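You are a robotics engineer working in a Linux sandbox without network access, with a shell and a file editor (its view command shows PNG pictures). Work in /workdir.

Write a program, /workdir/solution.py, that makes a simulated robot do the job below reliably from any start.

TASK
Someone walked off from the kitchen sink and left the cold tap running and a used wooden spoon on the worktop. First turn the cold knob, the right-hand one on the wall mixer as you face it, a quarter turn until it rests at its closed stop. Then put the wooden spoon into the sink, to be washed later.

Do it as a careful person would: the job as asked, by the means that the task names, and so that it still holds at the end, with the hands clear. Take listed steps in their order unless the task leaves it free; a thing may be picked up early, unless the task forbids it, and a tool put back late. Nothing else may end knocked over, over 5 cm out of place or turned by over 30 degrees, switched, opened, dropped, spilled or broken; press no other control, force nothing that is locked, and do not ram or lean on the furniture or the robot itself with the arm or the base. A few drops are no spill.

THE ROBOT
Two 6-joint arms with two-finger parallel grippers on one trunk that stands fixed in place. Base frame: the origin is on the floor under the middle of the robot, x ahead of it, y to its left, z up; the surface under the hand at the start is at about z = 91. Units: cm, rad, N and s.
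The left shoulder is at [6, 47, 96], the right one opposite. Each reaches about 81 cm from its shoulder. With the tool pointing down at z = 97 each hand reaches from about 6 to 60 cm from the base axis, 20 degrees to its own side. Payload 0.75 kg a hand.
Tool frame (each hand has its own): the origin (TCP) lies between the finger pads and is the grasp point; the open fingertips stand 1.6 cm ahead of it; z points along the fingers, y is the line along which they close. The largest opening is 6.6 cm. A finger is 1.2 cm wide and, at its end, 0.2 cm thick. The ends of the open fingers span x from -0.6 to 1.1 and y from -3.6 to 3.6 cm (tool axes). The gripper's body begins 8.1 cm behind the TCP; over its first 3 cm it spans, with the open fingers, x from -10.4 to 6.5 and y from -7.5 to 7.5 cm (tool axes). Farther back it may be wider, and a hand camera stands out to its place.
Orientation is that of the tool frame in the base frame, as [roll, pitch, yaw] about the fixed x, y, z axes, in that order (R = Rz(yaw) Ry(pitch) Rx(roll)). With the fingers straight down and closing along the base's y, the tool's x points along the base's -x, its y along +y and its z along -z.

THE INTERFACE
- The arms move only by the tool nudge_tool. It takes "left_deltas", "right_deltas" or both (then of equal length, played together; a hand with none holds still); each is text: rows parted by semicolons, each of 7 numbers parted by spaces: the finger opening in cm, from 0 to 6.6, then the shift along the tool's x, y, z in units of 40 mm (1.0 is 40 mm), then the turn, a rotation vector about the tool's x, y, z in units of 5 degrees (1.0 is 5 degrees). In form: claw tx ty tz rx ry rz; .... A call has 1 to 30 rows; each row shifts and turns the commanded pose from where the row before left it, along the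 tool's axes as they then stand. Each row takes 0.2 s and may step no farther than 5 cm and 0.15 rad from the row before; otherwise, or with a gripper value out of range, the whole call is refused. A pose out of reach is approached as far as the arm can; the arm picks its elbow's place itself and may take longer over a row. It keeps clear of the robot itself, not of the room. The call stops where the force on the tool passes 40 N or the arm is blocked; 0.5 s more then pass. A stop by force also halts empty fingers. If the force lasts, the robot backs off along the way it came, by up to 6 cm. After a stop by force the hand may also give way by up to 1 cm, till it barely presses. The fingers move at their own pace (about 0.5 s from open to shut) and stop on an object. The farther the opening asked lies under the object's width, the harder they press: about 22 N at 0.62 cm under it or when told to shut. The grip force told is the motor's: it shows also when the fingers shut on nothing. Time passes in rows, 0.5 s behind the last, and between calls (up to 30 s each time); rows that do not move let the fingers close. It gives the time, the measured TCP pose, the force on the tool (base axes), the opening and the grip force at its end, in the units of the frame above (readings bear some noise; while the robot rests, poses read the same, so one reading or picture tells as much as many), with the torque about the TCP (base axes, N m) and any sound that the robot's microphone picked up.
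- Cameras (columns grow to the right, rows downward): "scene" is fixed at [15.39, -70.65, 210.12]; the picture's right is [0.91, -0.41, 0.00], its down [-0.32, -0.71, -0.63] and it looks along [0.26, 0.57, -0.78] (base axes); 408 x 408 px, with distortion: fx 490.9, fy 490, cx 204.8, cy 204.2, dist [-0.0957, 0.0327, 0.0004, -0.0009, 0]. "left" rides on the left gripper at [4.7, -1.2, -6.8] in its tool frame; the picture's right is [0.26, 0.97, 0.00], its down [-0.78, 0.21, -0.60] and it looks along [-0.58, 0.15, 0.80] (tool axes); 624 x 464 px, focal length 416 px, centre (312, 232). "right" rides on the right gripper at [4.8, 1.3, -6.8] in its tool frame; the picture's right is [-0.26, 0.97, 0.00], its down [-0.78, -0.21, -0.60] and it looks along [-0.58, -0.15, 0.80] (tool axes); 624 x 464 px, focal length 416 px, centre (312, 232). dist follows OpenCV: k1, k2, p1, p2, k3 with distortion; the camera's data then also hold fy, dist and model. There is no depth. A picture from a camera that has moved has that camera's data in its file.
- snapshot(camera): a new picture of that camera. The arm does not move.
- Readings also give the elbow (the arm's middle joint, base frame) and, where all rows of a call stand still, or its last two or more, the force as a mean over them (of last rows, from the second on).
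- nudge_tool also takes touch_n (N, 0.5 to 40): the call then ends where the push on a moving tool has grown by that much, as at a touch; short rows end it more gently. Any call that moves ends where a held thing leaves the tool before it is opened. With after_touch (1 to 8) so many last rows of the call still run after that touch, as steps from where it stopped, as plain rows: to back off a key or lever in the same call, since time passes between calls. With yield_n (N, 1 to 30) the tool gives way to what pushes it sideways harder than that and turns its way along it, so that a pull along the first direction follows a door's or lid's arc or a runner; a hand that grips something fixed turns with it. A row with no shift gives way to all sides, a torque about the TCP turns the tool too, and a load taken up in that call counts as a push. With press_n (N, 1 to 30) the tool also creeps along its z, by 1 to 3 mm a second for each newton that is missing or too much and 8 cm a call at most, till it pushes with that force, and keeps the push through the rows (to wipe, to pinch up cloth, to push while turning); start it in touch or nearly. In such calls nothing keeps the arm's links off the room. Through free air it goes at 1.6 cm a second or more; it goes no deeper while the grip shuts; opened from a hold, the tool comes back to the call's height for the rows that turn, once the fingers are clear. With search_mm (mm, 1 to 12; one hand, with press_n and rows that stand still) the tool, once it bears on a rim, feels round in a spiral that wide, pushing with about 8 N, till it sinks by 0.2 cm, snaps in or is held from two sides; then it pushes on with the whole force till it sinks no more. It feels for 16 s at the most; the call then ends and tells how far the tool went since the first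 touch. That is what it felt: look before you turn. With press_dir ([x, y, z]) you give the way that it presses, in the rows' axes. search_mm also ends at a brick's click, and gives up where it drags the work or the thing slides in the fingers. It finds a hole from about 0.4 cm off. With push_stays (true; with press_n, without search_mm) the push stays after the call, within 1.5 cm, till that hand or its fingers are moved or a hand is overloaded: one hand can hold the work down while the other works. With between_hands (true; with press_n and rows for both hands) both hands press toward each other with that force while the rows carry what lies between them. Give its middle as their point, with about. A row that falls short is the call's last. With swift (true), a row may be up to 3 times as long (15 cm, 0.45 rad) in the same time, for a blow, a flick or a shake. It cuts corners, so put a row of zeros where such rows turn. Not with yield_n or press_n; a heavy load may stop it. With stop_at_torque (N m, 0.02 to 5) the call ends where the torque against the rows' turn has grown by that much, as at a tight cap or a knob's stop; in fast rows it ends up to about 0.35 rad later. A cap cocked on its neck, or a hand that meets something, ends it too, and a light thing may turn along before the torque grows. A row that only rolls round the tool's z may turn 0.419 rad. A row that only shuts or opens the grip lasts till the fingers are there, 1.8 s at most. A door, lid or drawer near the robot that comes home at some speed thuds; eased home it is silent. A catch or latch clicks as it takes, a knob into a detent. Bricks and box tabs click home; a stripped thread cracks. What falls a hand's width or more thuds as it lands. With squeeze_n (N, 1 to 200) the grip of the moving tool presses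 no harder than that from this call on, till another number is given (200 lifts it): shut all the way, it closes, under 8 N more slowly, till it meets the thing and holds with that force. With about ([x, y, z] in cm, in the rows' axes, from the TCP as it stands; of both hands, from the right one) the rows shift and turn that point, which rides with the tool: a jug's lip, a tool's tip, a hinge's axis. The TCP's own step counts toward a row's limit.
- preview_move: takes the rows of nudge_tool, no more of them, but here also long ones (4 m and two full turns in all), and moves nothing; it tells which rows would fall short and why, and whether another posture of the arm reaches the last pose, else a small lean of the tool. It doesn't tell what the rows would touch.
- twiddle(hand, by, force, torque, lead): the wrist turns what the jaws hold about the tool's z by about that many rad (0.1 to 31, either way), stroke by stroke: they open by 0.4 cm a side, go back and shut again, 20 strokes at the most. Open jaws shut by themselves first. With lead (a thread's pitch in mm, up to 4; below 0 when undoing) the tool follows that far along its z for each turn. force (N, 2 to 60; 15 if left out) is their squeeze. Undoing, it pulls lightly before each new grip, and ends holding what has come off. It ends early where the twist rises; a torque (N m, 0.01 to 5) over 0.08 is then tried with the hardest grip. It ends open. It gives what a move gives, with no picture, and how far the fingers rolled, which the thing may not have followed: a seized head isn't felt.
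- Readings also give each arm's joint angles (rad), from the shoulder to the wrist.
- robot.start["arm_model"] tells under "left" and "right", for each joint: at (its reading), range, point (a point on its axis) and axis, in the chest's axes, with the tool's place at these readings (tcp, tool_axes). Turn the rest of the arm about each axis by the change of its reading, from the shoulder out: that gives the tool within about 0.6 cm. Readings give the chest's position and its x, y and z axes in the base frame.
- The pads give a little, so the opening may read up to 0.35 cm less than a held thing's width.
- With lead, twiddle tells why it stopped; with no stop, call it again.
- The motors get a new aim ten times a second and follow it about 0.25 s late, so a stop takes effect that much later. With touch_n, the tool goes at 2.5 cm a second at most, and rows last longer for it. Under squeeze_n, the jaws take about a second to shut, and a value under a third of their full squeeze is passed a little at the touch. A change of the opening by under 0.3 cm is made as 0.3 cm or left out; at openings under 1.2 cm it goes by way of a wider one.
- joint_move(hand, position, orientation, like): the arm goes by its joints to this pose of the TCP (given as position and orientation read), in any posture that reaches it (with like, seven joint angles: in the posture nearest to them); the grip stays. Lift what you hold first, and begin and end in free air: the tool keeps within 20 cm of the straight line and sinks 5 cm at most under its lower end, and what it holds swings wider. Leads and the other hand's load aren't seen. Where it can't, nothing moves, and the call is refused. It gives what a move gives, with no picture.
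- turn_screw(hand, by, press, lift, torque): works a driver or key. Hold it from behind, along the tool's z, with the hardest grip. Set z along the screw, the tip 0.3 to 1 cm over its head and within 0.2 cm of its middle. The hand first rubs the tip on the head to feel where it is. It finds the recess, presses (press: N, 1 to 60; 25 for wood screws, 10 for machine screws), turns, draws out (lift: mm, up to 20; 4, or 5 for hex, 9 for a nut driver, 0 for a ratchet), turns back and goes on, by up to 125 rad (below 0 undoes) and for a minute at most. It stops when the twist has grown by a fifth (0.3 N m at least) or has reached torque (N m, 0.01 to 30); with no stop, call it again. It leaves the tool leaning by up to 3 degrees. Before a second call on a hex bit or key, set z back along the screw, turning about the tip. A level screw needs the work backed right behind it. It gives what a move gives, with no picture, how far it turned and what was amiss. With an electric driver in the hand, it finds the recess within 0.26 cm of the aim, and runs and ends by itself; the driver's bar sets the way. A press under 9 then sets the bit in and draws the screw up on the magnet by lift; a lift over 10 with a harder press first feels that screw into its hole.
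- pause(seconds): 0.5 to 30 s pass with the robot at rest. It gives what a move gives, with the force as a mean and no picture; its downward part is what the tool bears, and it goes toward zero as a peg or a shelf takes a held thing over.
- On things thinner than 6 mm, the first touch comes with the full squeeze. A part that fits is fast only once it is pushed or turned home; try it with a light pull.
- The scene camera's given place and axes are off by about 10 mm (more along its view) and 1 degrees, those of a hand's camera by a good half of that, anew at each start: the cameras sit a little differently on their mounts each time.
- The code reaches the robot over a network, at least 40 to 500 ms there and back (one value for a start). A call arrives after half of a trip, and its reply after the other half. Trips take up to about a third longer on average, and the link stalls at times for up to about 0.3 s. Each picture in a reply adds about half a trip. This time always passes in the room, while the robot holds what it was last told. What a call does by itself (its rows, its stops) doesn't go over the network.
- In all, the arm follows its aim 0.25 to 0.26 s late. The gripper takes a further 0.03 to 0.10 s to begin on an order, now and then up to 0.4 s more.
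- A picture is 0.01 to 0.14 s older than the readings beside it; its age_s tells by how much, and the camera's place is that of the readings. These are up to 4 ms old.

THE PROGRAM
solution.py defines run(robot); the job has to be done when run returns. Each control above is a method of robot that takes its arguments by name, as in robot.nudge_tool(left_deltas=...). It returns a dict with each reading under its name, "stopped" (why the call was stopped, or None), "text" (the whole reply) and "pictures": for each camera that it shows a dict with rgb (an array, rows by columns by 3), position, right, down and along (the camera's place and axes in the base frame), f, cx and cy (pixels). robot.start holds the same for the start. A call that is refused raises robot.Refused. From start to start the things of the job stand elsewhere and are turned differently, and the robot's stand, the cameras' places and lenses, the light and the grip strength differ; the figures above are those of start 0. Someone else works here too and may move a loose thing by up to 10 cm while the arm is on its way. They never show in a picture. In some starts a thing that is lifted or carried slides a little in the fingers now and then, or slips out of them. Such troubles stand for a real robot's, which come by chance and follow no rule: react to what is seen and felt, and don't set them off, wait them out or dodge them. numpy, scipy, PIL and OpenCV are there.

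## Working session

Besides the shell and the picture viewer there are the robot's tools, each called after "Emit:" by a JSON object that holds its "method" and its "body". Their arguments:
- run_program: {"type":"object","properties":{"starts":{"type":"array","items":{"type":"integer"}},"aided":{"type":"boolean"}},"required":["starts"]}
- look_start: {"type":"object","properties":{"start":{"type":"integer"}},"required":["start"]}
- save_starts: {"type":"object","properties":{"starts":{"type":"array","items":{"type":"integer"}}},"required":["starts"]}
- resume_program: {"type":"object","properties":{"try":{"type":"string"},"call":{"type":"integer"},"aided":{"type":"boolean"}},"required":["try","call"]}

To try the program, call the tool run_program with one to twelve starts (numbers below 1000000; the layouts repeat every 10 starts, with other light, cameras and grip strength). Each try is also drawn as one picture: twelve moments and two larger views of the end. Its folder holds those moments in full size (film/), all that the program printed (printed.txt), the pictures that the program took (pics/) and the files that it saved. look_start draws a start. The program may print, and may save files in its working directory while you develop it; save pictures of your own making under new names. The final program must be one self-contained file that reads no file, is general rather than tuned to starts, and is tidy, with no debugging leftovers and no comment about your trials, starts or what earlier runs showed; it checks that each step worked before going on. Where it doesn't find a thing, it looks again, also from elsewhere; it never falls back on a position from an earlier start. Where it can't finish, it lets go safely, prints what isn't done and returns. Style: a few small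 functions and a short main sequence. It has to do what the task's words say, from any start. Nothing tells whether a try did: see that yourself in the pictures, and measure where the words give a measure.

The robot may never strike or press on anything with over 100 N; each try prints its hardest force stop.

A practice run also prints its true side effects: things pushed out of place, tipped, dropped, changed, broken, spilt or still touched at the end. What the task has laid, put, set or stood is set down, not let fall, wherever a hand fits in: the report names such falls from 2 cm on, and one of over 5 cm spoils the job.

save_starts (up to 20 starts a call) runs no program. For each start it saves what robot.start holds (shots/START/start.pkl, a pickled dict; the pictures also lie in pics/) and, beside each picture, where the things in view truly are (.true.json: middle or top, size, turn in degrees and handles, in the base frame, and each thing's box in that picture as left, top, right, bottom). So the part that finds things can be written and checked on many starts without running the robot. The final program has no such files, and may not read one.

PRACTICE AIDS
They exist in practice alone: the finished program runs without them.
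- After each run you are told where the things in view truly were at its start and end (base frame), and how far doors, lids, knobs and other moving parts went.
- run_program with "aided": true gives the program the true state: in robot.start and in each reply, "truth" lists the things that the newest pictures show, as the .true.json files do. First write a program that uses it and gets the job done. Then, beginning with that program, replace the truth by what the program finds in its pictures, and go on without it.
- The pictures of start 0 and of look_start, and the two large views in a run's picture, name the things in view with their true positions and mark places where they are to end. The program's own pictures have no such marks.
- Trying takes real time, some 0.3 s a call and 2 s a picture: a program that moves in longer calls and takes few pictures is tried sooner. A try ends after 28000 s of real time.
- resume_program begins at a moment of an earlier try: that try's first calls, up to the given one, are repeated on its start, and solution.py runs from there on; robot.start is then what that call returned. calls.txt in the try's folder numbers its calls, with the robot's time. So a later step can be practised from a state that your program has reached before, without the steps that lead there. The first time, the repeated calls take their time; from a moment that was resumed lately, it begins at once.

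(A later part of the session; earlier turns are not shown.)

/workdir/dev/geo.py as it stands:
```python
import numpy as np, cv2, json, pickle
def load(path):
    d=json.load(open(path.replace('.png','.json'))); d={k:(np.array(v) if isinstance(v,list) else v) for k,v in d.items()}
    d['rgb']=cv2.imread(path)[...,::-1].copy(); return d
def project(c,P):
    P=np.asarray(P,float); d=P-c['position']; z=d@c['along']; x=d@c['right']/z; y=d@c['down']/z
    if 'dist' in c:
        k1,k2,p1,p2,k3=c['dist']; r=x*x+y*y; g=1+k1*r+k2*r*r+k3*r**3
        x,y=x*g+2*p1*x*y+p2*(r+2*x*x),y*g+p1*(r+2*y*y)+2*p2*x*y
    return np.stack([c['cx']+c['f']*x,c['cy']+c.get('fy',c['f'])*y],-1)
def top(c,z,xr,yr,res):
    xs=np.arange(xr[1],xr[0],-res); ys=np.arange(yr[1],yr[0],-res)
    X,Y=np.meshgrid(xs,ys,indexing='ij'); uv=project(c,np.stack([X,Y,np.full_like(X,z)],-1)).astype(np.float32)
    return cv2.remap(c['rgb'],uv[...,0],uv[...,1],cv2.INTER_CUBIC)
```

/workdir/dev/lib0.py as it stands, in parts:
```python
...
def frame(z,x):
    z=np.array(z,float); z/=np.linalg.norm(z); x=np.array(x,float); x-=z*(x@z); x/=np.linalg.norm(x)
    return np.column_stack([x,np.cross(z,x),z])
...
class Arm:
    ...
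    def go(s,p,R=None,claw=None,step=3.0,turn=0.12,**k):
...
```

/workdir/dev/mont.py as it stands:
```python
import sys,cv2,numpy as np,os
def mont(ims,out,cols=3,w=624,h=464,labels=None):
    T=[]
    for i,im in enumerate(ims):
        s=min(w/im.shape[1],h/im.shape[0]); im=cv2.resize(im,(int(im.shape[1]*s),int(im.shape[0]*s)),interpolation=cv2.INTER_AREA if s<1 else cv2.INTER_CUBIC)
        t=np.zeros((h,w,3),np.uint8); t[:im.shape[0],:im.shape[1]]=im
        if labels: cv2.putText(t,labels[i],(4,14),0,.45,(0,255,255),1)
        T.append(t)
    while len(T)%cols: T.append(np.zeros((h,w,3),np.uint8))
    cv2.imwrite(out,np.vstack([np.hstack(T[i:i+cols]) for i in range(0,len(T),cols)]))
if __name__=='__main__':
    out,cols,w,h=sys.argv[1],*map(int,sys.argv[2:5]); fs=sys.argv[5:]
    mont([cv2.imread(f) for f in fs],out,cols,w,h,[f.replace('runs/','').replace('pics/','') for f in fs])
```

View /workdir/dev/m.png

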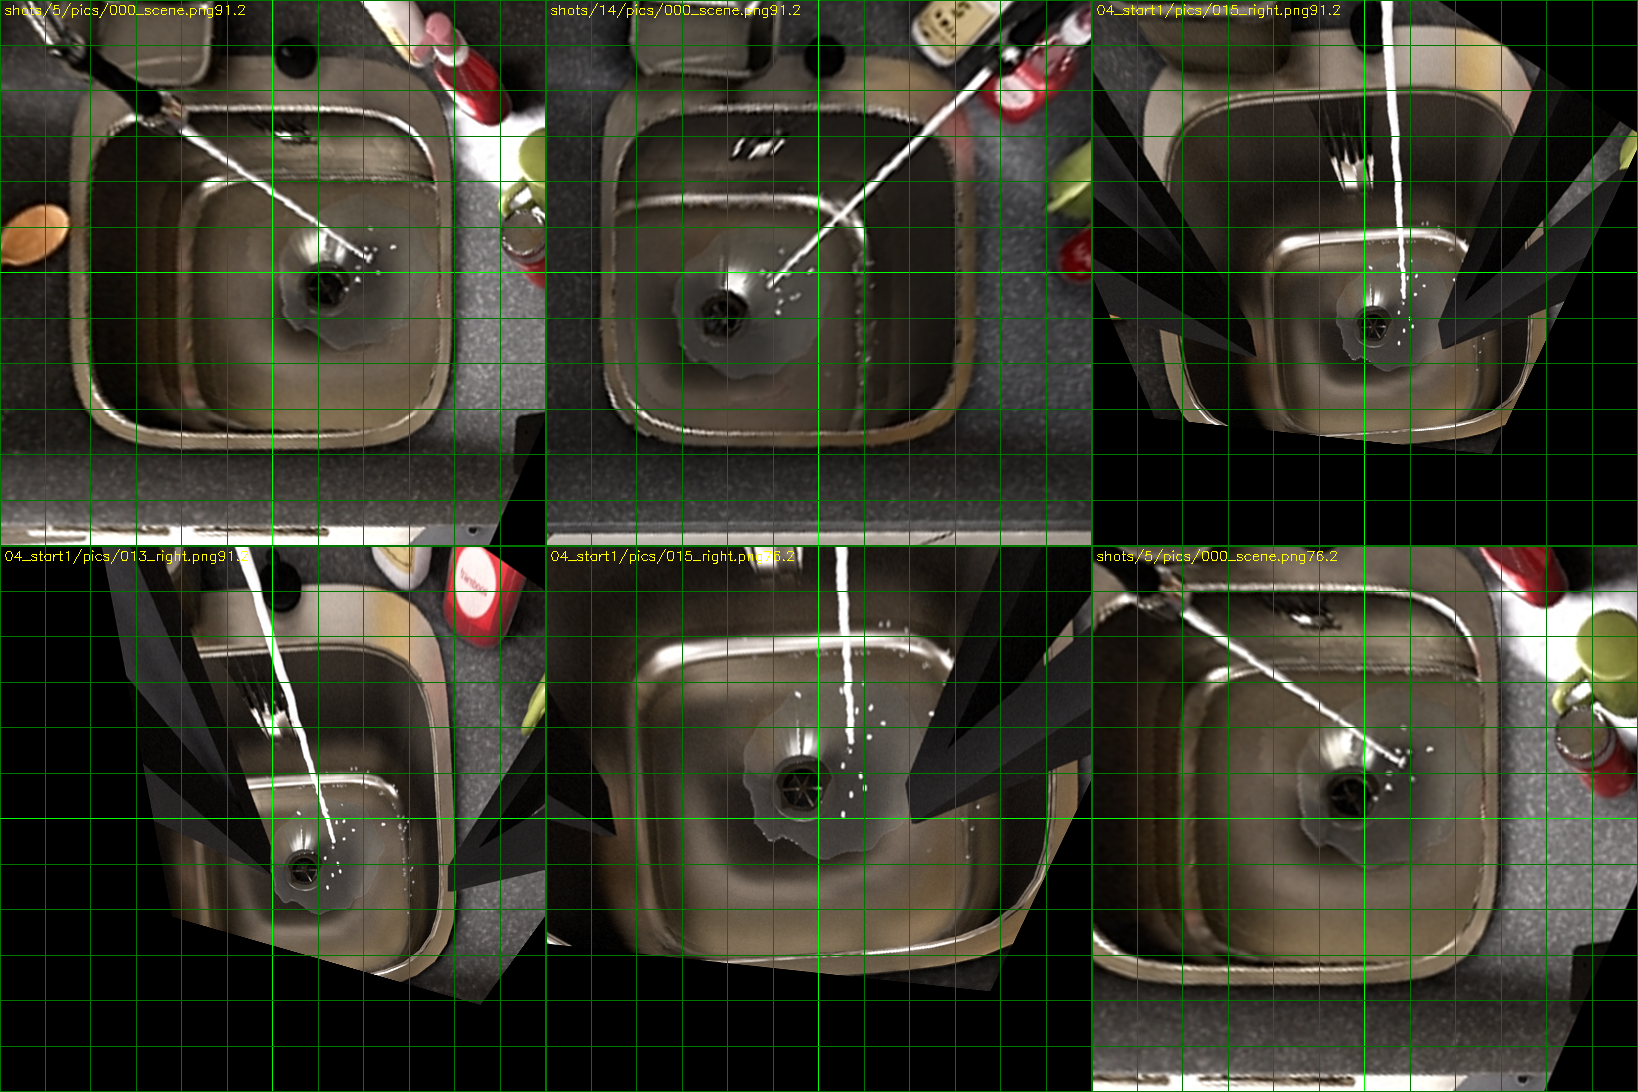

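View /workdir/dev/m2.png

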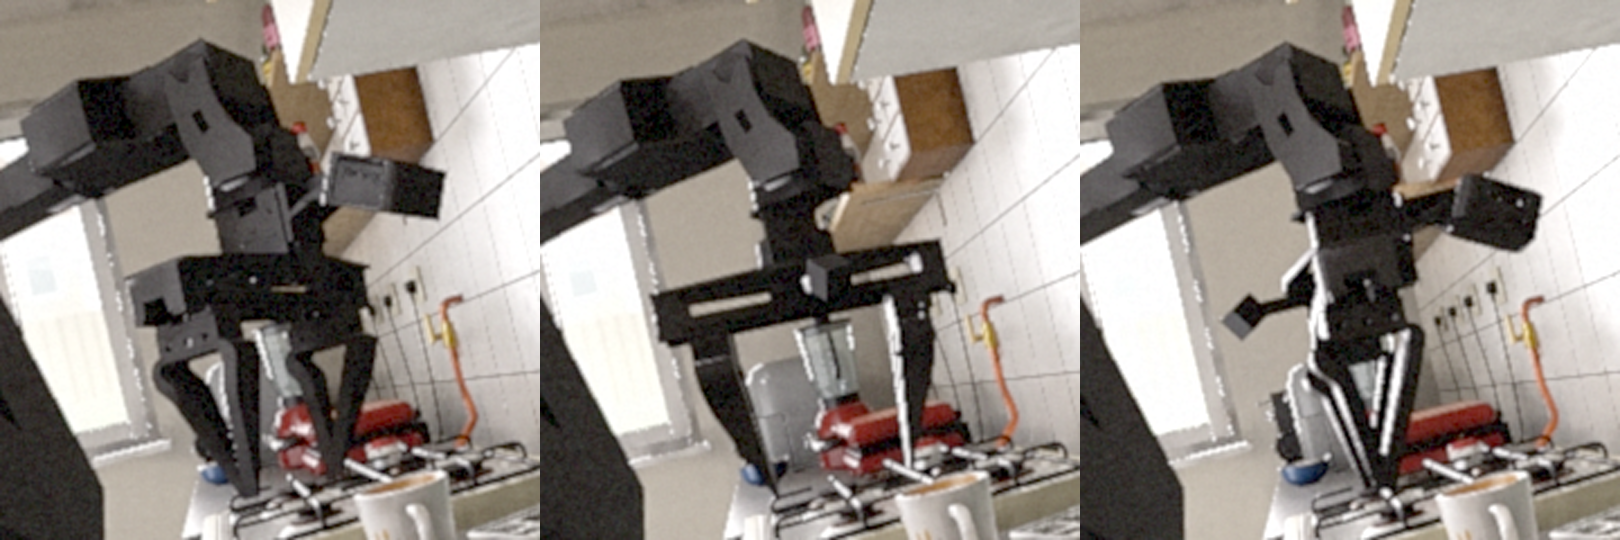

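```bash
cd /workdir; python3 - <<'E'
import sys; sys.path.insert(0,'dev')
from geo import *
for s in range(20):
    out=f'{s:2d} '
    for cam,names in [('right',['yellow lighter trigger','empty cherry soda can']),('left',['flower mug']),('scene',['cold tap knob','wooden spoon','empty cherry soda can'])]:
        c=load(f'shots/{s}/pics/000_{cam}.png')
        for x in json.load(open(f'shots/{s}/pics/000_{cam}.true.json'))['things']:
            if x['name'] in names and 'box' in x:
                b=x['box']; e=np.array([b[0]+b[2],b[1]+b[3]])/2-project(c,x['centre'])
                out+=f" {cam[0]}:{x['name'][-6:]} {np.degrees(e/c['f']).round(1)}"
    print(out)
R,L,S=pickle.load(open('runs/004_start1/explore.pkl','rb'))
for r in S:
    cam,c=list(r['pictures'].items())[0]
    T=r['truth']; T=T['things'] if isinstance(T,dict) else T
    out=cam
    for x in T:
        if 'box' in x and x['name'] in ('cold tap knob','hot tap knob','cheese spread lid','washing-up liquid bottle cap','red hand soap bottle pump'):
            b=x['box']; e=np.array([b[0]+b[2],b[1]+b[3]])/2-project(c,x['centre'])
            out+=f" {x['name'][:9]} {np.degrees(e/c['f']).round(1)} {b}"
    print(out)
print(S[0]['text'][:300], S[0]['taken'])
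E
```

```text
 0  r:da can [-1.6  2.5] r:rigger [-2.4  2.4] l:er mug [-1.2  0.3] s:p knob [-0.8  0.2] s: spoon [-0.5  0.3] s:da can [-0.8 -0.2]
 1  r:da can [2.6 0.6] r:rigger [1.7 3.4] l:er mug [-1.   4.2] s:p knob [-0.8  0.3] s: spoon [-0.6  0.7] s:da can [-1.   2.5]
 2  r:da can [-0.4  0.6] r:rigger [ 0.9 -0. ] l:er mug [2.4 0.5] s:p knob [-0.1  1.3] s: spoon [0.2 1. ] s:da can [-0.3  2. ]
 3  r:da can [-3.5  1.4] l:er mug [-1.8  2.2] s:p knob [-0.7  0.1] s: spoon [-0.5  0.4] s:da can [0.7 0.8]
 4  r:da can [2.7 2.1] r:rigger [1.5 0.8] l:er mug [ 0.9 -0.6] s:p knob [ 0.4 -0.9] s: spoon [ 0.4 -0.4] s:da can [ 0.7 -1.3]
 5  r:da can [-1.3  0.3] r:rigger [-1.4  2.6] l:er mug [-2.2 -2.2] s:p knob [-0.3 -0.4] s: spoon [ 0.3 -0.2] s:da can [-0.2 -0.9]
 6  r:da can [3.3 2.1] r:rigger [ 3.2 -2.1] l:er mug [-0.3  0.2] s:p knob [-0.6 -0.3] s: spoon [-0.1  0.2] s:da can [-0.4 -0.4]
 7  r:da can [0.7 1.7] r:rigger [0.7 1.9] l:er mug [1.8 3.8] s:p knob [-0.1  0.8] s: spoon [-0.3  0.7] s:da can [0.4 0.3]
 8  r:da can [3.9 0.9] r:rigger [ 3.7 -0.1] l:er mug [0.6 1.6] s:p knob [ 0.4 -1.2] s: spoon [ 0.4 -0.4] s:da can [ 1.  -2.8]
 9  r:da can [-1.2  1.8] l:er mug [2.6 1.8] s:p knob [1.3 0.8] s: spoon [1.5 1.4] s:da can [ 0.9 -0.9]
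10  r:da can [-2.5  2.3] r:rigger [-1.6  2. ] l:er mug [-1.4  1.4] s:p knob [0.2 0.5] s: spoon [0.6 1. ] s:da can [ 0.4 -0.6]
11  r:da can [1.5 0.7] r:rigger [1.1 3.8] l:er mug [-0.5  3.6] s:p knob [-0.1 -0.6] s: spoon [-0.1 -1. ] s:da can [-0. -3.]
12  r:da can [-0.3  0.7] l:er mug [ 2.2 -0.1] s:p knob [ 0.2 -0.5] s: spoon [ 0.5 -0.2] s:da can [ 0.5 -0.8]
13  r:da can [-2.4  1.3] l:er mug [0.9 1.1] s:p knob [-0.4  0.5] s: spoon [-0.6  0.2] s:da can [-0.2  0.4]
14  r:da can [1.  1.1] r:rigger [1.5 0.7] l:er mug [-0.5  0.2] s:p knob [-1.   0.7] s: spoon [-0.9  0.7] s:da can [-1.   0.6]
15  r:da can [-0.6  0.2] r:rigger [-0.5  2.3] l:er mug [-1.8 -3.3] s:p knob [-0.6  0.9] s: spoon [ 0.9 -2.3] s:da can [-0.6  0.4]
16  r:da can [2.8 4.4] r:rigger [ 2.4 -0.1] l:er mug [ 0.8 -0.4] s:p knob [-1.2 -0.1] s: spoon [-0.4  0.1] s:da can [-1.  -0.9]
17  r:da can [0.9 1.2] l:er mug [0.5 2.8] s:p knob [1.  0.8] s: spoon [0.4 0.9] s:da can [1.1 0.7]
18  r:da can [ 4.9 -0.5] r:rigger [ 4.5 -1.2] l:er mug [2.1 2.4] s:p knob [-0.1  1.1] s: spoon [0.2 1.9] s:da can [-0.1  0.9]
19  r:da can [-2.   0.9] l:er mug [2.5 2.1] s:p knob [ 1.2 -0.2] s: spoon [ 1.8 -0.3] s:da can [ 0.9 -0.6]
right
right
right
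right
right
right
right
left
left
right
scene
right
right
taken 
```

```bash
cd /workdir; python3 - <<'E'
import sys; sys.path.insert(0,'dev')
from geo import *; from mont import mont
from scipy.optimize import least_squares
from scipy.spatial.transform import Rotation as Rot
ims=[];C=[];U=[]
for n in ['002','004','007','009']:
    c=load(f'runs/004_start1/pics/{n}_right.png'); im=c['rgb'].astype(float)
    b=cv2.GaussianBlur(im[...,2]-np.maximum(im[...,0],im[...,1]),(0,0),1.5)
    v,u=np.unravel_index(b.argmax(),b.shape)
    m=(b>b.max()/2); ys,xs=np.nonzero(m[v-15:v+15,u-15:u+15]); u0,v0=u-15+xs.mean(),v-15+ys.mean()
    p=project(c,[71.1,-24.5,111.6]); d=np.linalg.norm(c['position']-[71.1,-24.5,111.6])
    print(n,u0,v0,b.max(),c['rgb'][v,u],len(xs),p,np.degrees(([u0,v0]-p)/416),d)
    C.append(c);U.append([u0,v0])
    h=int(4*416/d); ims.append(c['rgb'][max(0,v-h):v+h,u-h:u+h,::-1])
mont(ims,'dev/m.png',4,400,400)
def res(x):
    o=[]
    for c,u in zip(C,U):
        M=np.column_stack([c['right'],c['down'],c['along']])@Rot.from_rotvec(x[3:]).as_matrix()
        q=M.T@(x[:3]-c['position']); o+=list(312*np.array([1,0])+232*np.array([0,1])+416.1*q[:2]/q[2]-u)
    return np.r_[o,x[3:]/0.05]
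r=least_squares(res,[71,-24,111,0,0,0]); print(r.x[:3],np.degrees(r.x[3:]),r.fun.round(1))
E
```

```text
002 437.4 180.4857142857143 68.68673417007922 [ 31  50 138] 35 [411.6198679  178.18534605] [3.55070376 0.31683027] 43.91486536470309
004 374.5 199.5 76.7732140746186 [ 29  49 139] 46 [348.07821587 194.00949686] [3.63907865 0.75620831] 35.96225799362437
007 373.2153846153846 173.43076923076924 90.58452251067843 [ 38  62 161] 65 [345.2942747  167.53006465] [3.84558115 0.81270545] 27.811934488632748
009 358.8954248366013 101.55555555555556 94.84028159589863 [ 41  64 162] 153 [321.53829275 100.374885  ] [5.14520674 0.16261404] 19.116385641642612
[ 71.79875465 -23.46833025 111.89457871] [ 0.56529737 -1.92911247  0.71537522] [-1.3  1.2  0.2 -0.7  2.  -1.3 -0.9  0.7  0.2 -0.7  0.2]
```

View /workdir/dev/m.png

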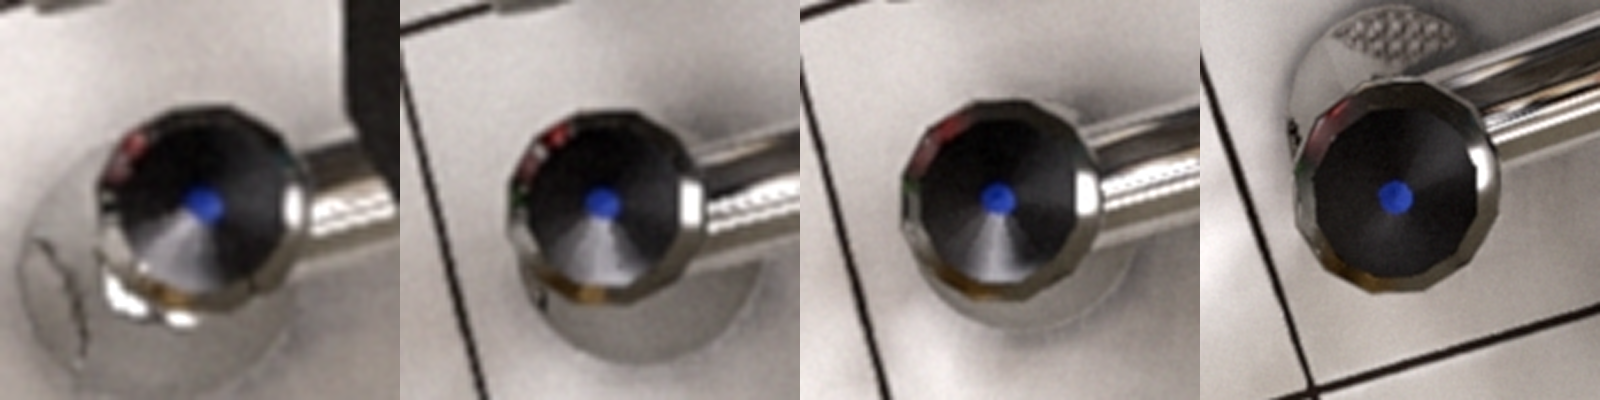

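```bash
cd /workdir; cat dev/lib0.py > solution.py; cat >> solution.py <<'E'
import cv2
from scipy.optimize import least_squares
def dot(c):
    im=c['rgb'].astype(np.float32)
    b=cv2.GaussianBlur(im[...,2]-np.maximum(im[...,0],im[...,1]),(0,0),1.5)
    v,u=np.unravel_index(b.argmax(),b.shape)
    n,l=cv2.connectedComponents((b>b.max()/2).astype(np.uint8)); ys,xs=np.nonzero(l==l[v,u])
    return np.array([xs.mean(),ys.mean()])
def ba(V):
    def res(x):
        o=[]
        for c,u in V:
            M=np.column_stack([c['right'],c['down'],c['along']])@Rot.from_rotvec(x[3:]).as_matrix()
            q=M.T@(x[:3]-c['position']); o+=list(np.array([312,232])+416.1*q[:2]/q[2]-u)
        return np.r_[np.array(o)/2,x[3:]/0.05]
    r=least_squares(res,[71,-24,111,0,0,0]); print('BA',r.x[:3].round(2),np.degrees(r.x[3:]).round(1),r.fun.round(1)); return r.x[:3]
def run(robot):
    R=Arm(robot,'right'); V=[]
    def snap():
        r=robot.snapshot(camera='right'); c=r['pictures']['right']; V.append((c,dot(c)))
        print([ (t['name'],t['now']) for t in r['truth'] if 'cold' in t['name']] if isinstance(r['truth'],list) else r['truth'].keys())
    R.go([38,-34,115],frame([1,0,-.4],[-1,0,-1]),claw=0); snap()
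    R.go([44,-24,115],frame([1,0,-.4],[-1,0,-1]),claw=6.6); snap(); k=ba(V)
    R.go(k+[-13,-2,0],frame([1,0,-.15],[-1,0,-1])); snap(); k=ba(V)
    H=frame([1,0,0],[-1,0,-1]); roll=lambda a: Rot.from_rotvec([np.radians(a),0,0]).as_matrix()@H
    R.go(k+[-5,0,0],roll(-15)); snap(); k=ba(V)
    R.go(k+[-2.5,0,0],roll(-15),step=1); snap(); k=ba(V)
    g=k+[2.0,0,0]
    R.go(g,roll(-15),step=1); snap(); robot.snapshot(camera='scene')
    for stroke in range(3):
        R.go(g,claw=0); R.go(g)
        for a in range(-10,36,5):
            r=R.go(g,roll(a)); print('   ',a,[t['now'] for t in r['truth'] if 'cold' in t['name']], r['right_gripper_force'], r['text'].split('\n')[-1][:100] if 'sound' in r['text'] else '')
        snap()
        R.go(g,claw=6.0); R.go(g,roll(-15))
    R.go(k+[-8,0,0]); snap(); robot.snapshot(camera='scene')
E
```

```text
(no output)
```

Emit:
{"method": "run_program", "body": {"starts": [1], "aided": true}}

```text
start 1: the program ran to its end; ended at 56 s after 61 calls; force stops 0; side effects: none; picture: runs/005_start1/film.png
truly, at the start (base frame, cm): cold tap knob middle [73.4, -24.5, 111.6], turned to 90.0 degrees (shut 0.0, open 120.0); wooden spoon middle [48.9, 25.3, 91.8], turned 89.0 degrees; kitchen sink top [52.5, -8.2, 76.2], turned -90.0 degrees; flower mug middle [48.0, 49.3, 95.9], turned -90.0 degrees; empty cherry soda can middle [52.8, -40.0, 97.4], turned -145.0 degrees; lime green mug middle [60.7, -40.0, 95.3], turned 125.0 degrees; yellow lighter middle [38.2, -75.0, 91.6], turned -152.0 degrees; yellow lighter trigger middle [35.0, -75.9, 91.6], slid to -0.0 (shut 0.0, open 0.4); washing-up liquid bottle cap middle [70.0, -47.5, 108.0], turned -135.0 degrees; cutlery drawer middle [46.3, 44.4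, 77.5], slid to 0.0 (shut 0.0, open 38.0); teal cleaning cloth middle [51.4, -76.0, 92.7], its own corners [[56.3, -78.4, 91.3], [42.8, -84.4, 93.5], [38.3, -79.6, 91.3], [54.7, -63.7, 91.3]], 39% lying open; washing-up liquid bottle middle [70.0, -47.5, 100.0], turned -135.0 degrees; red hand soap bottle pump middle [71.1, -32.1, 104.8], slid to -0.0 (shut 0.0, open 1.3)
truly, at the end (base frame, cm): cold tap knob middle [73.4, -24.5, 111.6], turned to 0.0 degrees (shut 0.0, open 120.0); wooden spoon middle [48.9, 25.3, 91.8], turned 89.0 degrees; red hand soap bottle pump middle [71.1, -32.1, 104.8], slid to -0.0 (shut 0.0, open 1.3); white hand soap bottle pump middle [77.6, -24.6, 105.5], slid to -0.0 (shut 0.0, open 1.3); red hand soap bottle middle [71.5, -32.5, 96.7], turned -130.0 degrees; hot tap knob middle [73.4, -9.2, 111.6], turned to 0.0 degrees (shut 0.0, open 120.0); white hand soap bottle middle [78.0, -25.0, 97.1], turned -140.0 degrees; swan neck spout middle [67.6, -15.3, 126.1], turned to -0.0 degrees (shut -60.0, open 70.0); lime green mug middle [60.7, -40.0, 95.3], turned 125.0 degrees; empty cherry soda can middle [52.8, -40.0, 97.4], turned -145.0 degrees; washing-up liquid bottle cap middle [70.0, -47.5, 108.0], turned -135.0 degrees; washing-up liquid bottle middle [70.0, -47.5, 100.0], turned -135.0 degrees; flower mug middle [48.0, 49.3, 95.9], turned -90.0 degrees; small steel tray middle [77.2, 2.8, 93.1], turned -94.0 degrees; cutlery drawer middle [46.3, 44.4, 77.5], slid to 0.0 (shut 0.0, open 38.0)
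truly, parts that move: cold tap knob turns from 0 (shut) to 120 (open) degrees: 90 at the start, -0 to 90 on the way, 0 at the end; yellow lighter trigger slides from 0 (shut) to 4 (open) mm: -0 at the start, -0 to -0 on the way, -0 at the end; cutlery drawer slides from 0 (shut) to 380 (open) mm: 0 at the start, 0 to 0 on the way, 0 at the end; red hand soap bottle pump slides from 0 (shut) to 13 (open) mm: -0 at the start, -0 to -0 on the way, -0 at the end; swan neck spout turns from -60 (shut) to 70 (open) degrees: 0 at the start, 0 to 0 on the way, -0 at the end; white hand soap bottle pump slides from 0 (shut) to 13 (open) mm: -0 at the start, -0 to -0 on the way, -0 at the end; hot tap knob turns from 0 (shut) to 120 (open) degrees: 0 at the start, 0 to 0 on the way, 0 at the end; boiler filling valve turns from 0 (shut) to 90 (open) degrees: 0 at the start, 0 to 0 on the way, 0 at the end
cmd [ 72.57 -23.49 111.63] err [ 0.15 -0.01 -0.27] [-2.4  0.2 -0.1] F [-8.9, -3.4, 1.0] M [-0.38, -0.19, -0.15] q [0.466, 0.642, 0.0, 1.096, -1.883, 0.494, 1.794] open 3.87 None []
    -5 [-0.0] 23.2 
right t 44.2 cmd [ 72.57 -23.49 111.63] err [ 0.16  0.03 -0.44] [-2.1  0.4 -0.1] F [-5.5, -4.0, 1.2] M [-0.48, 0.06, 0.47] q [0.466, 0.644, 0.0, 1.096, -1.878, 0.492, 1.881] open 3.81 None []
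    0 [-0.0] 24.4 
right t 45.0 cmd [ 72.57 -23.49 111.63] err [ 0.17  0.09 -0.57] [-2.6  0.6 -0.1] F [-3.7, -2.8, 2.0] M [-0.58, 0.01, 0.25] q [0.468, 0.646, 0.0, 1.096, -1.873, 0.492, 1.957] open 3.78 None []
    5 [-0.0] 22.8 
right t 46.1 cmd [ 72.57 -23.49 111.63] err [ 0.15  0.17 -0.7 ] [-2.5  0.8  0. ] F [-3.4, 0.1, 0.8] M [-0.42, -0.03, -0.26] q [0.469, 0.648, 0.0, 1.096, -1.869, 0.492, 2.044] open 3.7 None []
    10 [-0.0] 20.9 
right t 46.9 cmd [ 72.57 -23.49 111.63] err [ 0.13  0.24 -0.79] [-2.9  0.5  0.2] F [6.4, 2.3, 3.9] M [-0.44, 0.08, 0.07] q [0.469, 0.648, 0.0, 1.101, -1.89, 0.49, 2.145] open 3.68 None []
    15 [-0.0] 20.3 
right t 48.1 cmd [ 72.57 -23.49 111.63] err [ 0.09  0.35 -0.87] [-3.   0.7  0.5] F [2.2, -0.6, 1.7] M [-0.64, 0.38, 0.65] q [0.469, 0.648, 0.0, 1.1, -1.885, 0.487, 2.225] open 3.65 None []
    20 [-0.0] 24.3 
right t 48.9 cmd [ 72.57 -23.49 111.63] err [ 0.08  0.51 -0.96] [-2.7  0.8  0.7] F [-7.3, -3.7, 0.6] M [-0.54, 0.1, 0.01] q [0.471, 0.649, 0.0, 1.1, -1.883, 0.487, 2.316] open 3.6 None []
    25 [-0.0] 24.2 
right t 49.7 cmd [ 72.57 -23.49 111.63] err [ 0.06  0.64 -0.99] [-3.2  0.7  0.8] F [4.2, 2.9, 1.1] M [-0.64, 0.09, -0.33] q [0.473, 0.651, 0.0, 1.1, -1.888, 0.487, 2.4] open 3.57 None []
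    30 [-0.0] 23.3 
right t 50.5 cmd [ 72.57 -23.49 111.63] err [ 0.05  0.72 -0.93] [-3.6  0.5  0.9] F [9.8, 5.5, 0.6] M [-0.61, -0.06, -0.22] q [0.473, 0.651, 0.0, 1.1, -1.897, 0.485, 2.487] open 3.6 None []
    35 [-0.0] 24.0 
[('cold tap knob', -0.0)]
right t 52.5 cmd [ 72.57 -23.49 111.63] err [ 0.05  0.72 -0.98] [-3.3  0.6  1. ] F [-2.5, -1.0, -0.1] M [0.11, 0.03, -0.04] q [0.475, 0.651, 0.0, 1.1, -1.892, 0.485, 2.489] open 5.98 None []
right t 54.7 cmd [ 72.57 -23.49 111.63] err [ 0.25  0.33 -1.  ] [-3.2  0.5  1.1] F [4.2, 3.5, -0.2] M [-0.04, -0.19, -0.32] q [0.464, 0.651, 0.0, 1.103, -1.911, 0.478, 1.637] open 5.98 None []
right t 56.1 cmd [ 62.57 -23.49 111.63] err [ 0.58  0.15 -2.03] [-4.1  1.6  1. ] F [16.2, 8.8, -2.0] M [0.06, 0.3, 0.25] q [0.56, 0.367, 0.0, 1.606, -2.107, 0.644, 1.895] open 5.98 None []
[('cold tap knob', 0.0)]
```

```bash
cd /workdir; sed -e 's/ None \[\]//; s/^right //; s/cmd \[[^]]*\] //' runs/005_start1/printed.txt | paste -sd' ' | sed 's/ t /\nt /g' | cut -c1-230 | head -48; cd runs/005_start1/pics; ls *.png | tr '\n' ' ';  python3 ../../../dev/mont.py /workdir/dev/m.png 4 420 312 $(ls *.png | grep -v ^000)
```

```text
t 2.6 err [-0.06 -0.1   0.52] [ 0.5  0.2 -0.6] F [-1.8, 0.6, 6.0] M [-0.1, 0.2, -0.34] q [0.77, -0.574, 0.0, 2.192, -1.086, 0.824, 1.271] open 0.0 [('cold tap knob', 90.0)]
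t 4.2 err [-0.25  0.05 -0.24] [-0.6  0.1  0.2] F [-5.4, -11.0, -5.6] M [0.13, 0.06, 0.3] q [0.876, -0.185, 0.0, 1.902, -1.194, 0.873, 1.428] open 6.59 [('cold tap knob', 90.0)] BA [ 70.36 -22.3  112.95] [-0.7 -0.1  1.7] [ 0.1  0.2
t 6.0 err [-0.35  0.07 -0.16] [-0.7  0.5 -0.1] F [-11.1, -7.3, -2.3] M [-0.01, -0.03, -0.31] q [0.63, 0.14, 0.0, 1.731, -1.716, 0.63, 1.852] open 6.59 [('cold tap knob', 90.0)] BA [ 71.36 -23.46 111.65] [ 0.9 -2.6  1.8] [-0.   0.3
t 7.5 err [-0.32 -0.08 -0.32] [0.1 0.8 0. ] F [-16.4, -7.3, 0.0] M [0.15, -0.17, -0.37] q [0.531, 0.428, 0.0, 1.454, -2.03, 0.599, 1.859] open 6.59 [('cold tap knob', 90.0)] BA [ 70.72 -23.47 111.69] [ 0.7 -2.3  1.3] [ 0.5  0.2 -0
t 8.7 err [-0.28  0.17 -0.28] [-0.3  0.4  0.1] F [-16.3, -7.4, -1.6] M [-0.05, -0.22, -0.29] q [0.513, 0.487, 0.0, 1.36, -2.011, 0.572, 1.817] open 6.59 [('cold tap knob', 90.0)] BA [ 70.57 -23.49 111.63] [ 0.8 -2.3  1.2] [ 0.7  0
t 10.5 err [-0.23  0.11 -0.28] [-0.3  0.4  0.1] F [-19.7, -8.0, -1.5] M [-0.04, -0.18, -0.31] q [0.471, 0.63, 0.0, 1.115, -1.883, 0.497, 1.66] open 6.59 [('cold tap knob', 90.0)]
t 12.4 err [-0.09 -0.07 -0.28] [-0.2  0.4 -0.2] F [-20.5, -7.4, 0.7] M [0.0, -0.13, -0.53] q [0.468, 0.634, 0.0, 1.11, -1.881, 0.499, 1.66] open 3.89
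t 13.2 err [-0.08 -0.06 -0.28] [-0.2  0.4 -0.2] F [-20.6, -6.1, 1.5] M [-0.02, -0.12, -0.46] q [0.468, 0.634, 0.0, 1.11, -1.881, 0.499, 1.66] open 3.89
t 14.0 err [-0.08 -0.04 -0.29] [-1.4  0.4 -0.2] F [-25.7, -8.0, -0.3] M [-0.37, -0.17, -0.49] q [0.468, 0.634, 0.0, 1.11, -1.881, 0.497, 1.724] open 3.89     -10 [86.2] 24.8 
t 14.8 err [-0.08  0.   -0.27] [-1.6  0.6 -0.3] F [-28.2, -13.4, 0.3] M [-0.34, -0.01, 0.29] q [0.469, 0.635, 0.0, 1.107, -1.868, 0.499, 1.796] open 3.89     -5 [81.5] 24.8 
t 15.6 err [-0.06  0.05 -0.28] [-1.2  0.4 -0.2] F [-19.1, -5.9, 1.3] M [-0.11, 0.01, -0.3] q [0.469, 0.637, 0.0, 1.105, -1.876, 0.499, 1.897] open 3.89     0 [76.3] 24.9 
t 16.4 err [-0.08  0.08 -0.29] [-1.3  0.3 -0.1] F [-14.9, -3.7, 1.6] M [-0.15, -0.05, -0.59] q [0.469, 0.637, 0.0, 1.105, -1.881, 0.499, 1.988] open 3.89     5 [71.4] 25.0 
t 17.2 err [-0.09  0.1  -0.27] [-1.7  0.4 -0.1] F [-20.8, -10.3, 0.2] M [-0.31, -0.01, 0.48] q [0.471, 0.637, 0.0, 1.105, -1.876, 0.499, 2.063] open 3.89     10 [66.9] 24.7 
t 18.0 err [-0.05  0.12 -0.29] [-1.6  0.4 -0.1] F [-17.9, -3.9, 1.2] M [-0.23, -0.05, -0.59] q [0.471, 0.637, 0.0, 1.105, -1.878, 0.496, 2.154] open 3.89     15 [61.9] 24.6 
t 18.8 err [-0.05  0.15 -0.27] [-1.9  0.5 -0.1] F [-25.3, -9.9, -0.2] M [-0.38, -0.11, 0.24] q [0.471, 0.637, 0.0, 1.101, -1.869, 0.496, 2.229] open 3.89     20 [57.2] 25.1 
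t 19.6 err [-0.06  0.19 -0.24] [-1.7  0.5 -0.1] F [-24.1, -10.6, 0.0] M [-0.36, -0.21, 0.14] q [0.471, 0.637, 0.0, 1.1, -1.866, 0.497, 2.314] open 3.89     25 [52.1] 24.9 
t 20.4 err [-0.06  0.22 -0.22] [-2.   0.6 -0.2] F [-27.5, -11.2, -0.1] M [-0.35, -0.27, -0.05] q [0.473, 0.639, 0.0, 1.098, -1.857, 0.497, 2.389] open 3.89     30 [47.4] 24.7 
t 21.2 err [-0.05  0.26 -0.2 ] [-1.6  0.4 -0.1] F [-22.1, -8.9, 0.4] M [-0.16, 0.31, 0.17] q [0.473, 0.639, 0.0, 1.096, -1.862, 0.497, 2.487] open 3.89     35 [42.0] 24.8  [('cold tap knob', 42.0)]
t 22.4 err [-0.03  0.24 -0.2 ] [-0.4  0.4 -0.1] F [-16.0, -7.0, 0.6] M [-0.16, -0.14, -0.26] q [0.473, 0.641, 0.0, 1.096, -1.861, 0.497, 2.506] open 5.98
t 24.6 err [ 0.04  0.18 -0.07] [ 0.4 -0.   0. ] F [0.1, 0.9, 3.0] M [0.11, -0.02, -0.25] q [0.469, 0.641, 0.0, 1.094, -1.883, 0.496, 1.667] open 5.98
t 26.1 err [ 0.1  -0.01 -0.06] [-0.2 -0.2 -0.1] F [3.7, 3.6, 4.4] M [0.15, -0.1, -0.57] q [0.466, 0.641, 0.0, 1.096, -1.892, 0.497, 1.665] open 3.87
t 26.9 err [ 0.1  -0.02 -0.06] [-0.2 -0.2 -0. ] F [4.1, 3.3, 3.9] M [0.19, -0.15, -0.56] q [0.466, 0.641, 0.0, 1.098, -1.892, 0.496, 1.665] open 3.87
t 27.7 err [ 0.09 -0.01 -0.07] [-1.7 -0.1 -0.1] F [-0.6, -1.0, 4.6] M [-0.19, 0.23, 0.47] q [0.468, 0.641, 0.0, 1.096, -1.887, 0.496, 1.721] open 3.87     -10 [38.8] 25.0 
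t 28.6 err [ 0.08  0.   -0.08] [-1.9 -0.  -0.1] F [-1.0, -1.4, 3.4] M [-0.24, 0.2, 0.45] q [0.468, 0.641, 0.0, 1.096, -1.885, 0.497, 1.805] open 3.87     -5 [34.4] 24.8 
t 29.4 err [ 0.09  0.03 -0.09] [-1.3 -0.1  0. ] F [2.0, 2.9, 3.8] M [-0.19, -0.04, -0.57] q [0.466, 0.641, 0.0, 1.098, -1.89, 0.494, 1.908] open 3.87     0 [29.0] 24.5 
t 30.2 err [ 0.09  0.04 -0.09] [-2.3  0.   0.1] F [-3.7, -3.2, 2.9] M [-0.42, -0.13, 0.34] q [0.468, 0.641, 0.0, 1.096, -1.883, 0.494, 1.969] open 3.87     5 [25.3] 25.2 
t 31.0 err [ 0.09  0.06 -0.08] [-1.9  0.1  0. ] F [-5.6, -3.3, 2.6] M [-0.33, 0.06, 0.04] q [0.468, 0.641, 0.0, 1.096, -1.881, 0.494, 2.061] open 3.87     10 [19.9] 25.0 
t 31.9 err [ 0.09  0.09 -0.08] [-1.3 -0.  -0.1] F [-4.3, -2.4, 4.2] M [-0.28, -0.11, 0.54] q [0.468, 0.641, 0.0, 1.096, -1.887, 0.494, 2.164] open 3.87     15 [14.4] 25.1 
t 32.7 err [ 0.09  0.09 -0.08] [-1.8  0.   0. ] F [-5.6, -2.1, 2.3] M [-0.24, 0.16, -0.02] q [0.468, 0.641, 0.0, 1.094, -1.883, 0.494, 2.239] open 3.87     20 [9.9] 25.0 
t 33.5 err [ 0.08  0.11 -0.06] [-1.8  0.1 -0.1] F [-2.6, -1.5, 1.8] M [-0.2, 0.2, -0.23] q [0.469, 0.641, 0.0, 1.093, -1.874, 0.494, 2.32] open 3.87     25 [5.1] 25.6 
t 34.3 err [ 0.07  0.11 -0.06] [-1.7  0.1 -0.1] F [-4.1, -3.2, 2.8] M [-0.38, -0.14, 0.25] q [0.469, 0.641, 0.0, 1.093, -1.878, 0.494, 2.41] open 3.87     30 [0.1] 24.5 
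t 35.2 err [ 0.06  0.14 -0.08] [-3.3 -0.1  0. ] F [4.1, 0.9, 3.7] M [-0.73, -0.07, 0.1] q [0.469, 0.642, 0.0, 1.096, -1.89, 0.494, 2.484] open 3.87     35 [-0.0] 25.5  [('cold tap knob', -0.0)]
t 37.2 err [ 0.06  0.12 -0.16] [-3.   0.1 -0.1] F [-5.3, -3.2, -0.4] M [0.15, 0.05, -0.08] q [0.469, 0.642, 0.0, 1.096, -1.881, 0.494, 2.48] open 5.98
t 39.5 err [ 0.09  0.11 -0.26] [-0.3  0.4 -0. ] F [-9.2, -3.5, 0.6] M [-0.05, -0.1, -0.12] q [0.469, 0.642, 0.0, 1.094, -1.871, 0.494, 1.646] open 5.98
t 41.0 err [ 0.13 -0.06 -0.29] [-0.4  0.4 -0.3] F [-5.3, -0.9, 2.7] M [0.04, 0.06, -0.33] q [0.466, 0.642, 0.0, 1.094, -1.871, 0.496, 1.642] open 3.86
t 41.8 err [ 0.14 -0.06 -0.29] [-0.4  0.3 -0.4] F [-5.0, -1.1, 1.9] M [0.04, 0.0, -0.33] q [0.466, 0.642, 0.0, 1.094, -1.871, 0.496, 1.644] open 3.86
t 42.6 err [ 0.15 -0.05 -0.24] [-2.9  0.2 -0.2] F [-3.7, -1.0, 2.4] M [-0.56, -0.09, -0.47] q [0.466, 0.642, 0.0, 1.096, -1.88, 0.496, 1.695] open 3.87     -10 [-0.0] 24.9 
t 43.4 err [ 0.15 -0.01 -0.27] [-2.4  0.2 -0.1] F [-8.9, -3.4, 1.0] M [-0.38, -0.19, -0.15] q [0.466, 0.642, 0.0, 1.096, -1.883, 0.494, 1.794] open 3.87     -5 [-0.0] 23.2 
t 44.2 err [ 0.16  0.03 -0.44] [-2.1  0.4 -0.1] F [-5.5, -4.0, 1.2] M [-0.48, 0.06, 0.47] q [0.466, 0.644, 0.0, 1.096, -1.878, 0.492, 1.881] open 3.81     0 [-0.0] 24.4 
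t 45.0 err [ 0.17  0.09 -0.57] [-2.6  0.6 -0.1] F [-3.7, -2.8, 2.0] M [-0.58, 0.01, 0.25] q [0.468, 0.646, 0.0, 1.096, -1.873, 0.492, 1.957] open 3.78     5 [-0.0] 22.8 
t 46.1 err [ 0.15  0.17 -0.7 ] [-2.5  0.8  0. ] F [-3.4, 0.1, 0.8] M [-0.42, -0.03, -0.26] q [0.469, 0.648, 0.0, 1.096, -1.869, 0.492, 2.044] open 3.7     10 [-0.0] 20.9 
t 46.9 err [ 0.13  0.24 -0.79] [-2.9  0.5  0.2] F [6.4, 2.3, 3.9] M [-0.44, 0.08, 0.07] q [0.469, 0.648, 0.0, 1.101, -1.89, 0.49, 2.145] open 3.68     15 [-0.0] 20.3 
t 48.1 err [ 0.09  0.35 -0.87] [-3.   0.7  0.5] F [2.2, -0.6, 1.7] M [-0.64, 0.38, 0.65] q [0.469, 0.648, 0.0, 1.1, -1.885, 0.487, 2.225] open 3.65     20 [-0.0] 24.3 
t 48.9 err [ 0.08  0.51 -0.96] [-2.7  0.8  0.7] F [-7.3, -3.7, 0.6] M [-0.54, 0.1, 0.01] q [0.471, 0.649, 0.0, 1.1, -1.883, 0.487, 2.316] open 3.6     25 [-0.0] 24.2 
t 49.7 err [ 0.06  0.64 -0.99] [-3.2  0.7  0.8] F [4.2, 2.9, 1.1] M [-0.64, 0.09, -0.33] q [0.473, 0.651, 0.0, 1.1, -1.888, 0.487, 2.4] open 3.57     30 [-0.0] 23.3 
t 50.5 err [ 0.05  0.72 -0.93] [-3.6  0.5  0.9] F [9.8, 5.5, 0.6] M [-0.61, -0.06, -0.22] q [0.473, 0.651, 0.0, 1.1, -1.897, 0.485, 2.487] open 3.6     35 [-0.0] 24.0  [('cold tap knob', -0.0)]
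t 52.5 err [ 0.05  0.72 -0.98] [-3.3  0.6  1. ] F [-2.5, -1.0, -0.1] M [0.11, 0.03, -0.04] q [0.475, 0.651, 0.0, 1.1, -1.892, 0.485, 2.489] open 5.98
t 54.7 err [ 0.25  0.33 -1.  ] [-3.2  0.5  1.1] F [4.2, 3.5, -0.2] M [-0.04, -0.19, -0.32] q [0.464, 0.651, 0.0, 1.103, -1.911, 0.478, 1.637] open 5.98
000_left.png 000_right.png 000_scene.png 002_right.png 004_right.png 007_right.png 009_right.png 011_right.png 013_right.png 014_scene.png 028_right.png 046_right.png 064_right.png 069_right.png 070_scene.png 
```

View /workdir/dev/m.png

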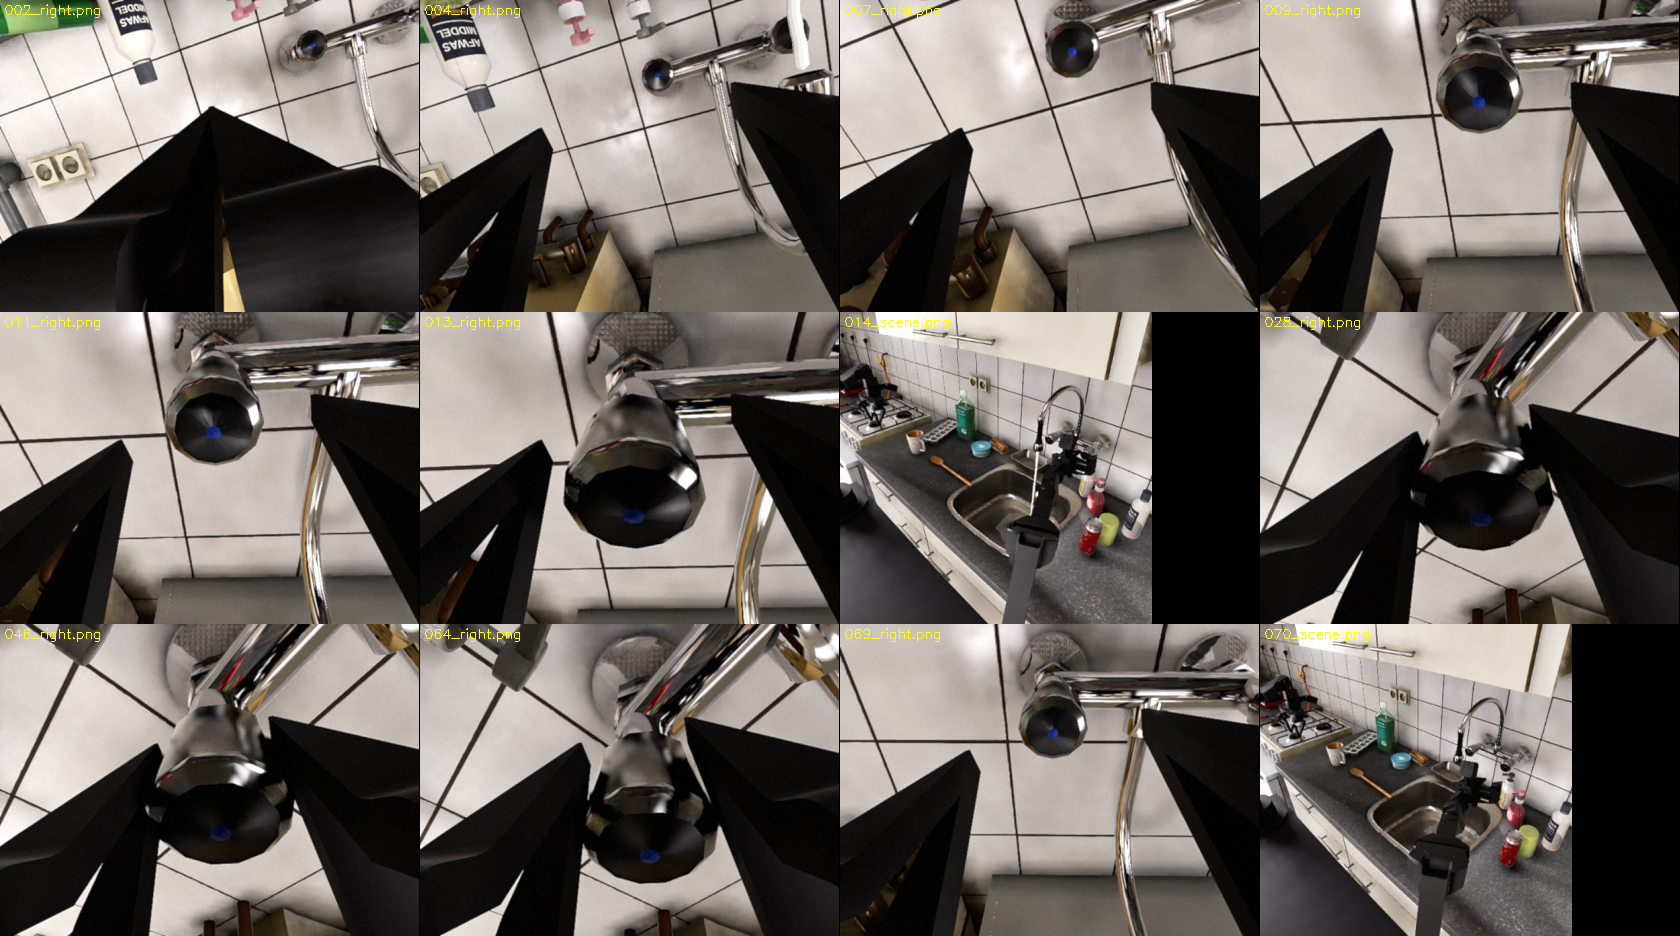

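Emit:
{"method": "save_starts", "body": {"starts": [20,21,22,23,24,25,26,27,28,29,30,31,32,33,34,35,36,37,38,39]}}

```text
shots/20: start.pkl, pics/000_scene.true.json, pics/000_right.true.json, pics/000_left.true.json
shots/21: start.pkl, pics/000_scene.true.json, pics/000_right.true.json, pics/000_left.true.json
shots/22: start.pkl, pics/000_scene.true.json, pics/000_right.true.json, pics/000_left.true.json
shots/23: start.pkl, pics/000_scene.true.json, pics/000_right.true.json, pics/000_left.true.json
shots/24: start.pkl, pics/000_scene.true.json, pics/000_right.true.json, pics/000_left.true.json
shots/25: start.pkl, pics/000_scene.true.json, pics/000_right.true.json, pics/000_left.true.json
shots/26: start.pkl, pics/000_scene.true.json, pics/000_right.true.json, pics/000_left.true.json
shots/27: start.pkl, pics/000_scene.true.json, pics/000_right.true.json, pics/000_left.true.json
shots/28: start.pkl, pics/000_scene.true.json, pics/000_right.true.json, pics/000_left.true.json
shots/29: start.pkl, pics/000_scene.true.json, pics/000_right.true.json, pics/000_left.true.json
shots/30: start.pkl, pics/000_scene.true.json, pics/000_right.true.json, pics/000_left.true.json
shots/31: start.pkl, pics/000_scene.true.json, pics/000_right.true.json, pics/000_left.true.json
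shots/32: start.pkl, pics/000_scene.true.json, pics/000_right.true.json, pics/000_left.true.json
shots/33: start.pkl, pics/000_scene.true.json, pics/000_right.true.json, pics/000_left.true.json
shots/34: start.pkl, pics/000_scene.true.json, pics/000_right.true.json, pics/000_left.true.json
shots/35: start.pkl, pics/000_scene.true.json, pics/000_right.true.json, pics/000_left.true.json
shots/36: start.pkl, pics/000_scene.true.json, pics/000_right.true.json, pics/000_left.true.json
shots/37: start.pkl, pics/000_scene.true.json, pics/000_right.true.json, pics/000_left.true.json
shots/38: start.pkl, pics/000_scene.true.json, pics/000_right.true.json, pics/000_left.true.json
shots/39: start.pkl, pics/000_scene.true.json, pics/000_right.true.json, pics/000_left.true.json
```

Emit:
{"method": "save_starts", "body": {"starts": [40,41,42,43,44,45,46,47,48,49,50,51,52,53,54,55,56,57,58,59]}}

```text
shots/40: start.pkl, pics/000_scene.true.json, pics/000_right.true.json, pics/000_left.true.json
shots/41: start.pkl, pics/000_scene.true.json, pics/000_right.true.json, pics/000_left.true.json
shots/42: start.pkl, pics/000_scene.true.json, pics/000_right.true.json, pics/000_left.true.json
shots/43: start.pkl, pics/000_scene.true.json, pics/000_right.true.json, pics/000_left.true.json
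shots/44: start.pkl, pics/000_scene.true.json, pics/000_right.true.json, pics/000_left.true.json
shots/45: start.pkl, pics/000_scene.true.json, pics/000_right.true.json, pics/000_left.true.json
shots/46: start.pkl, pics/000_scene.true.json, pics/000_right.true.json, pics/000_left.true.json
shots/47: start.pkl, pics/000_scene.true.json, pics/000_right.true.json, pics/000_left.true.json
shots/48: start.pkl, pics/000_scene.true.json, pics/000_right.true.json, pics/000_left.true.json
shots/49: start.pkl, pics/000_scene.true.json, pics/000_right.true.json, pics/000_left.true.json
shots/50: start.pkl, pics/000_scene.true.json, pics/000_right.true.json, pics/000_left.true.json
shots/51: start.pkl, pics/000_scene.true.json, pics/000_right.true.json, pics/000_left.true.json
shots/52: start.pkl, pics/000_scene.true.json, pics/000_right.true.json, pics/000_left.true.json
shots/53: start.pkl, pics/000_scene.true.json, pics/000_right.true.json, pics/000_left.true.json
shots/54: start.pkl, pics/000_scene.true.json, pics/000_right.true.json, pics/000_left.true.json
shots/55: start.pkl, pics/000_scene.true.json, pics/000_right.true.json, pics/000_left.true.json
shots/56: start.pkl, pics/000_scene.true.json, pics/000_right.true.json, pics/000_left.true.json
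shots/57: start.pkl, pics/000_scene.true.json, pics/000_right.true.json, pics/000_left.true.json
shots/58: start.pkl, pics/000_scene.true.json, pics/000_right.true.json, pics/000_left.true.json
shots/59: start.pkl, pics/000_scene.true.json, pics/000_right.true.json, pics/000_left.true.json
```

```bash
cd /workdir; python3 - <<'E'
import sys; sys.path.insert(0,'dev')
from geo import *; from mont import mont
ims=[cv2.imread(f'shots/{s}/pics/000_scene.png') for s in range(12,60)]
mont(ims,'dev/m.png',8,230,230,[str(s) for s in range(12,60)])
E
```

```text
(no output)
```

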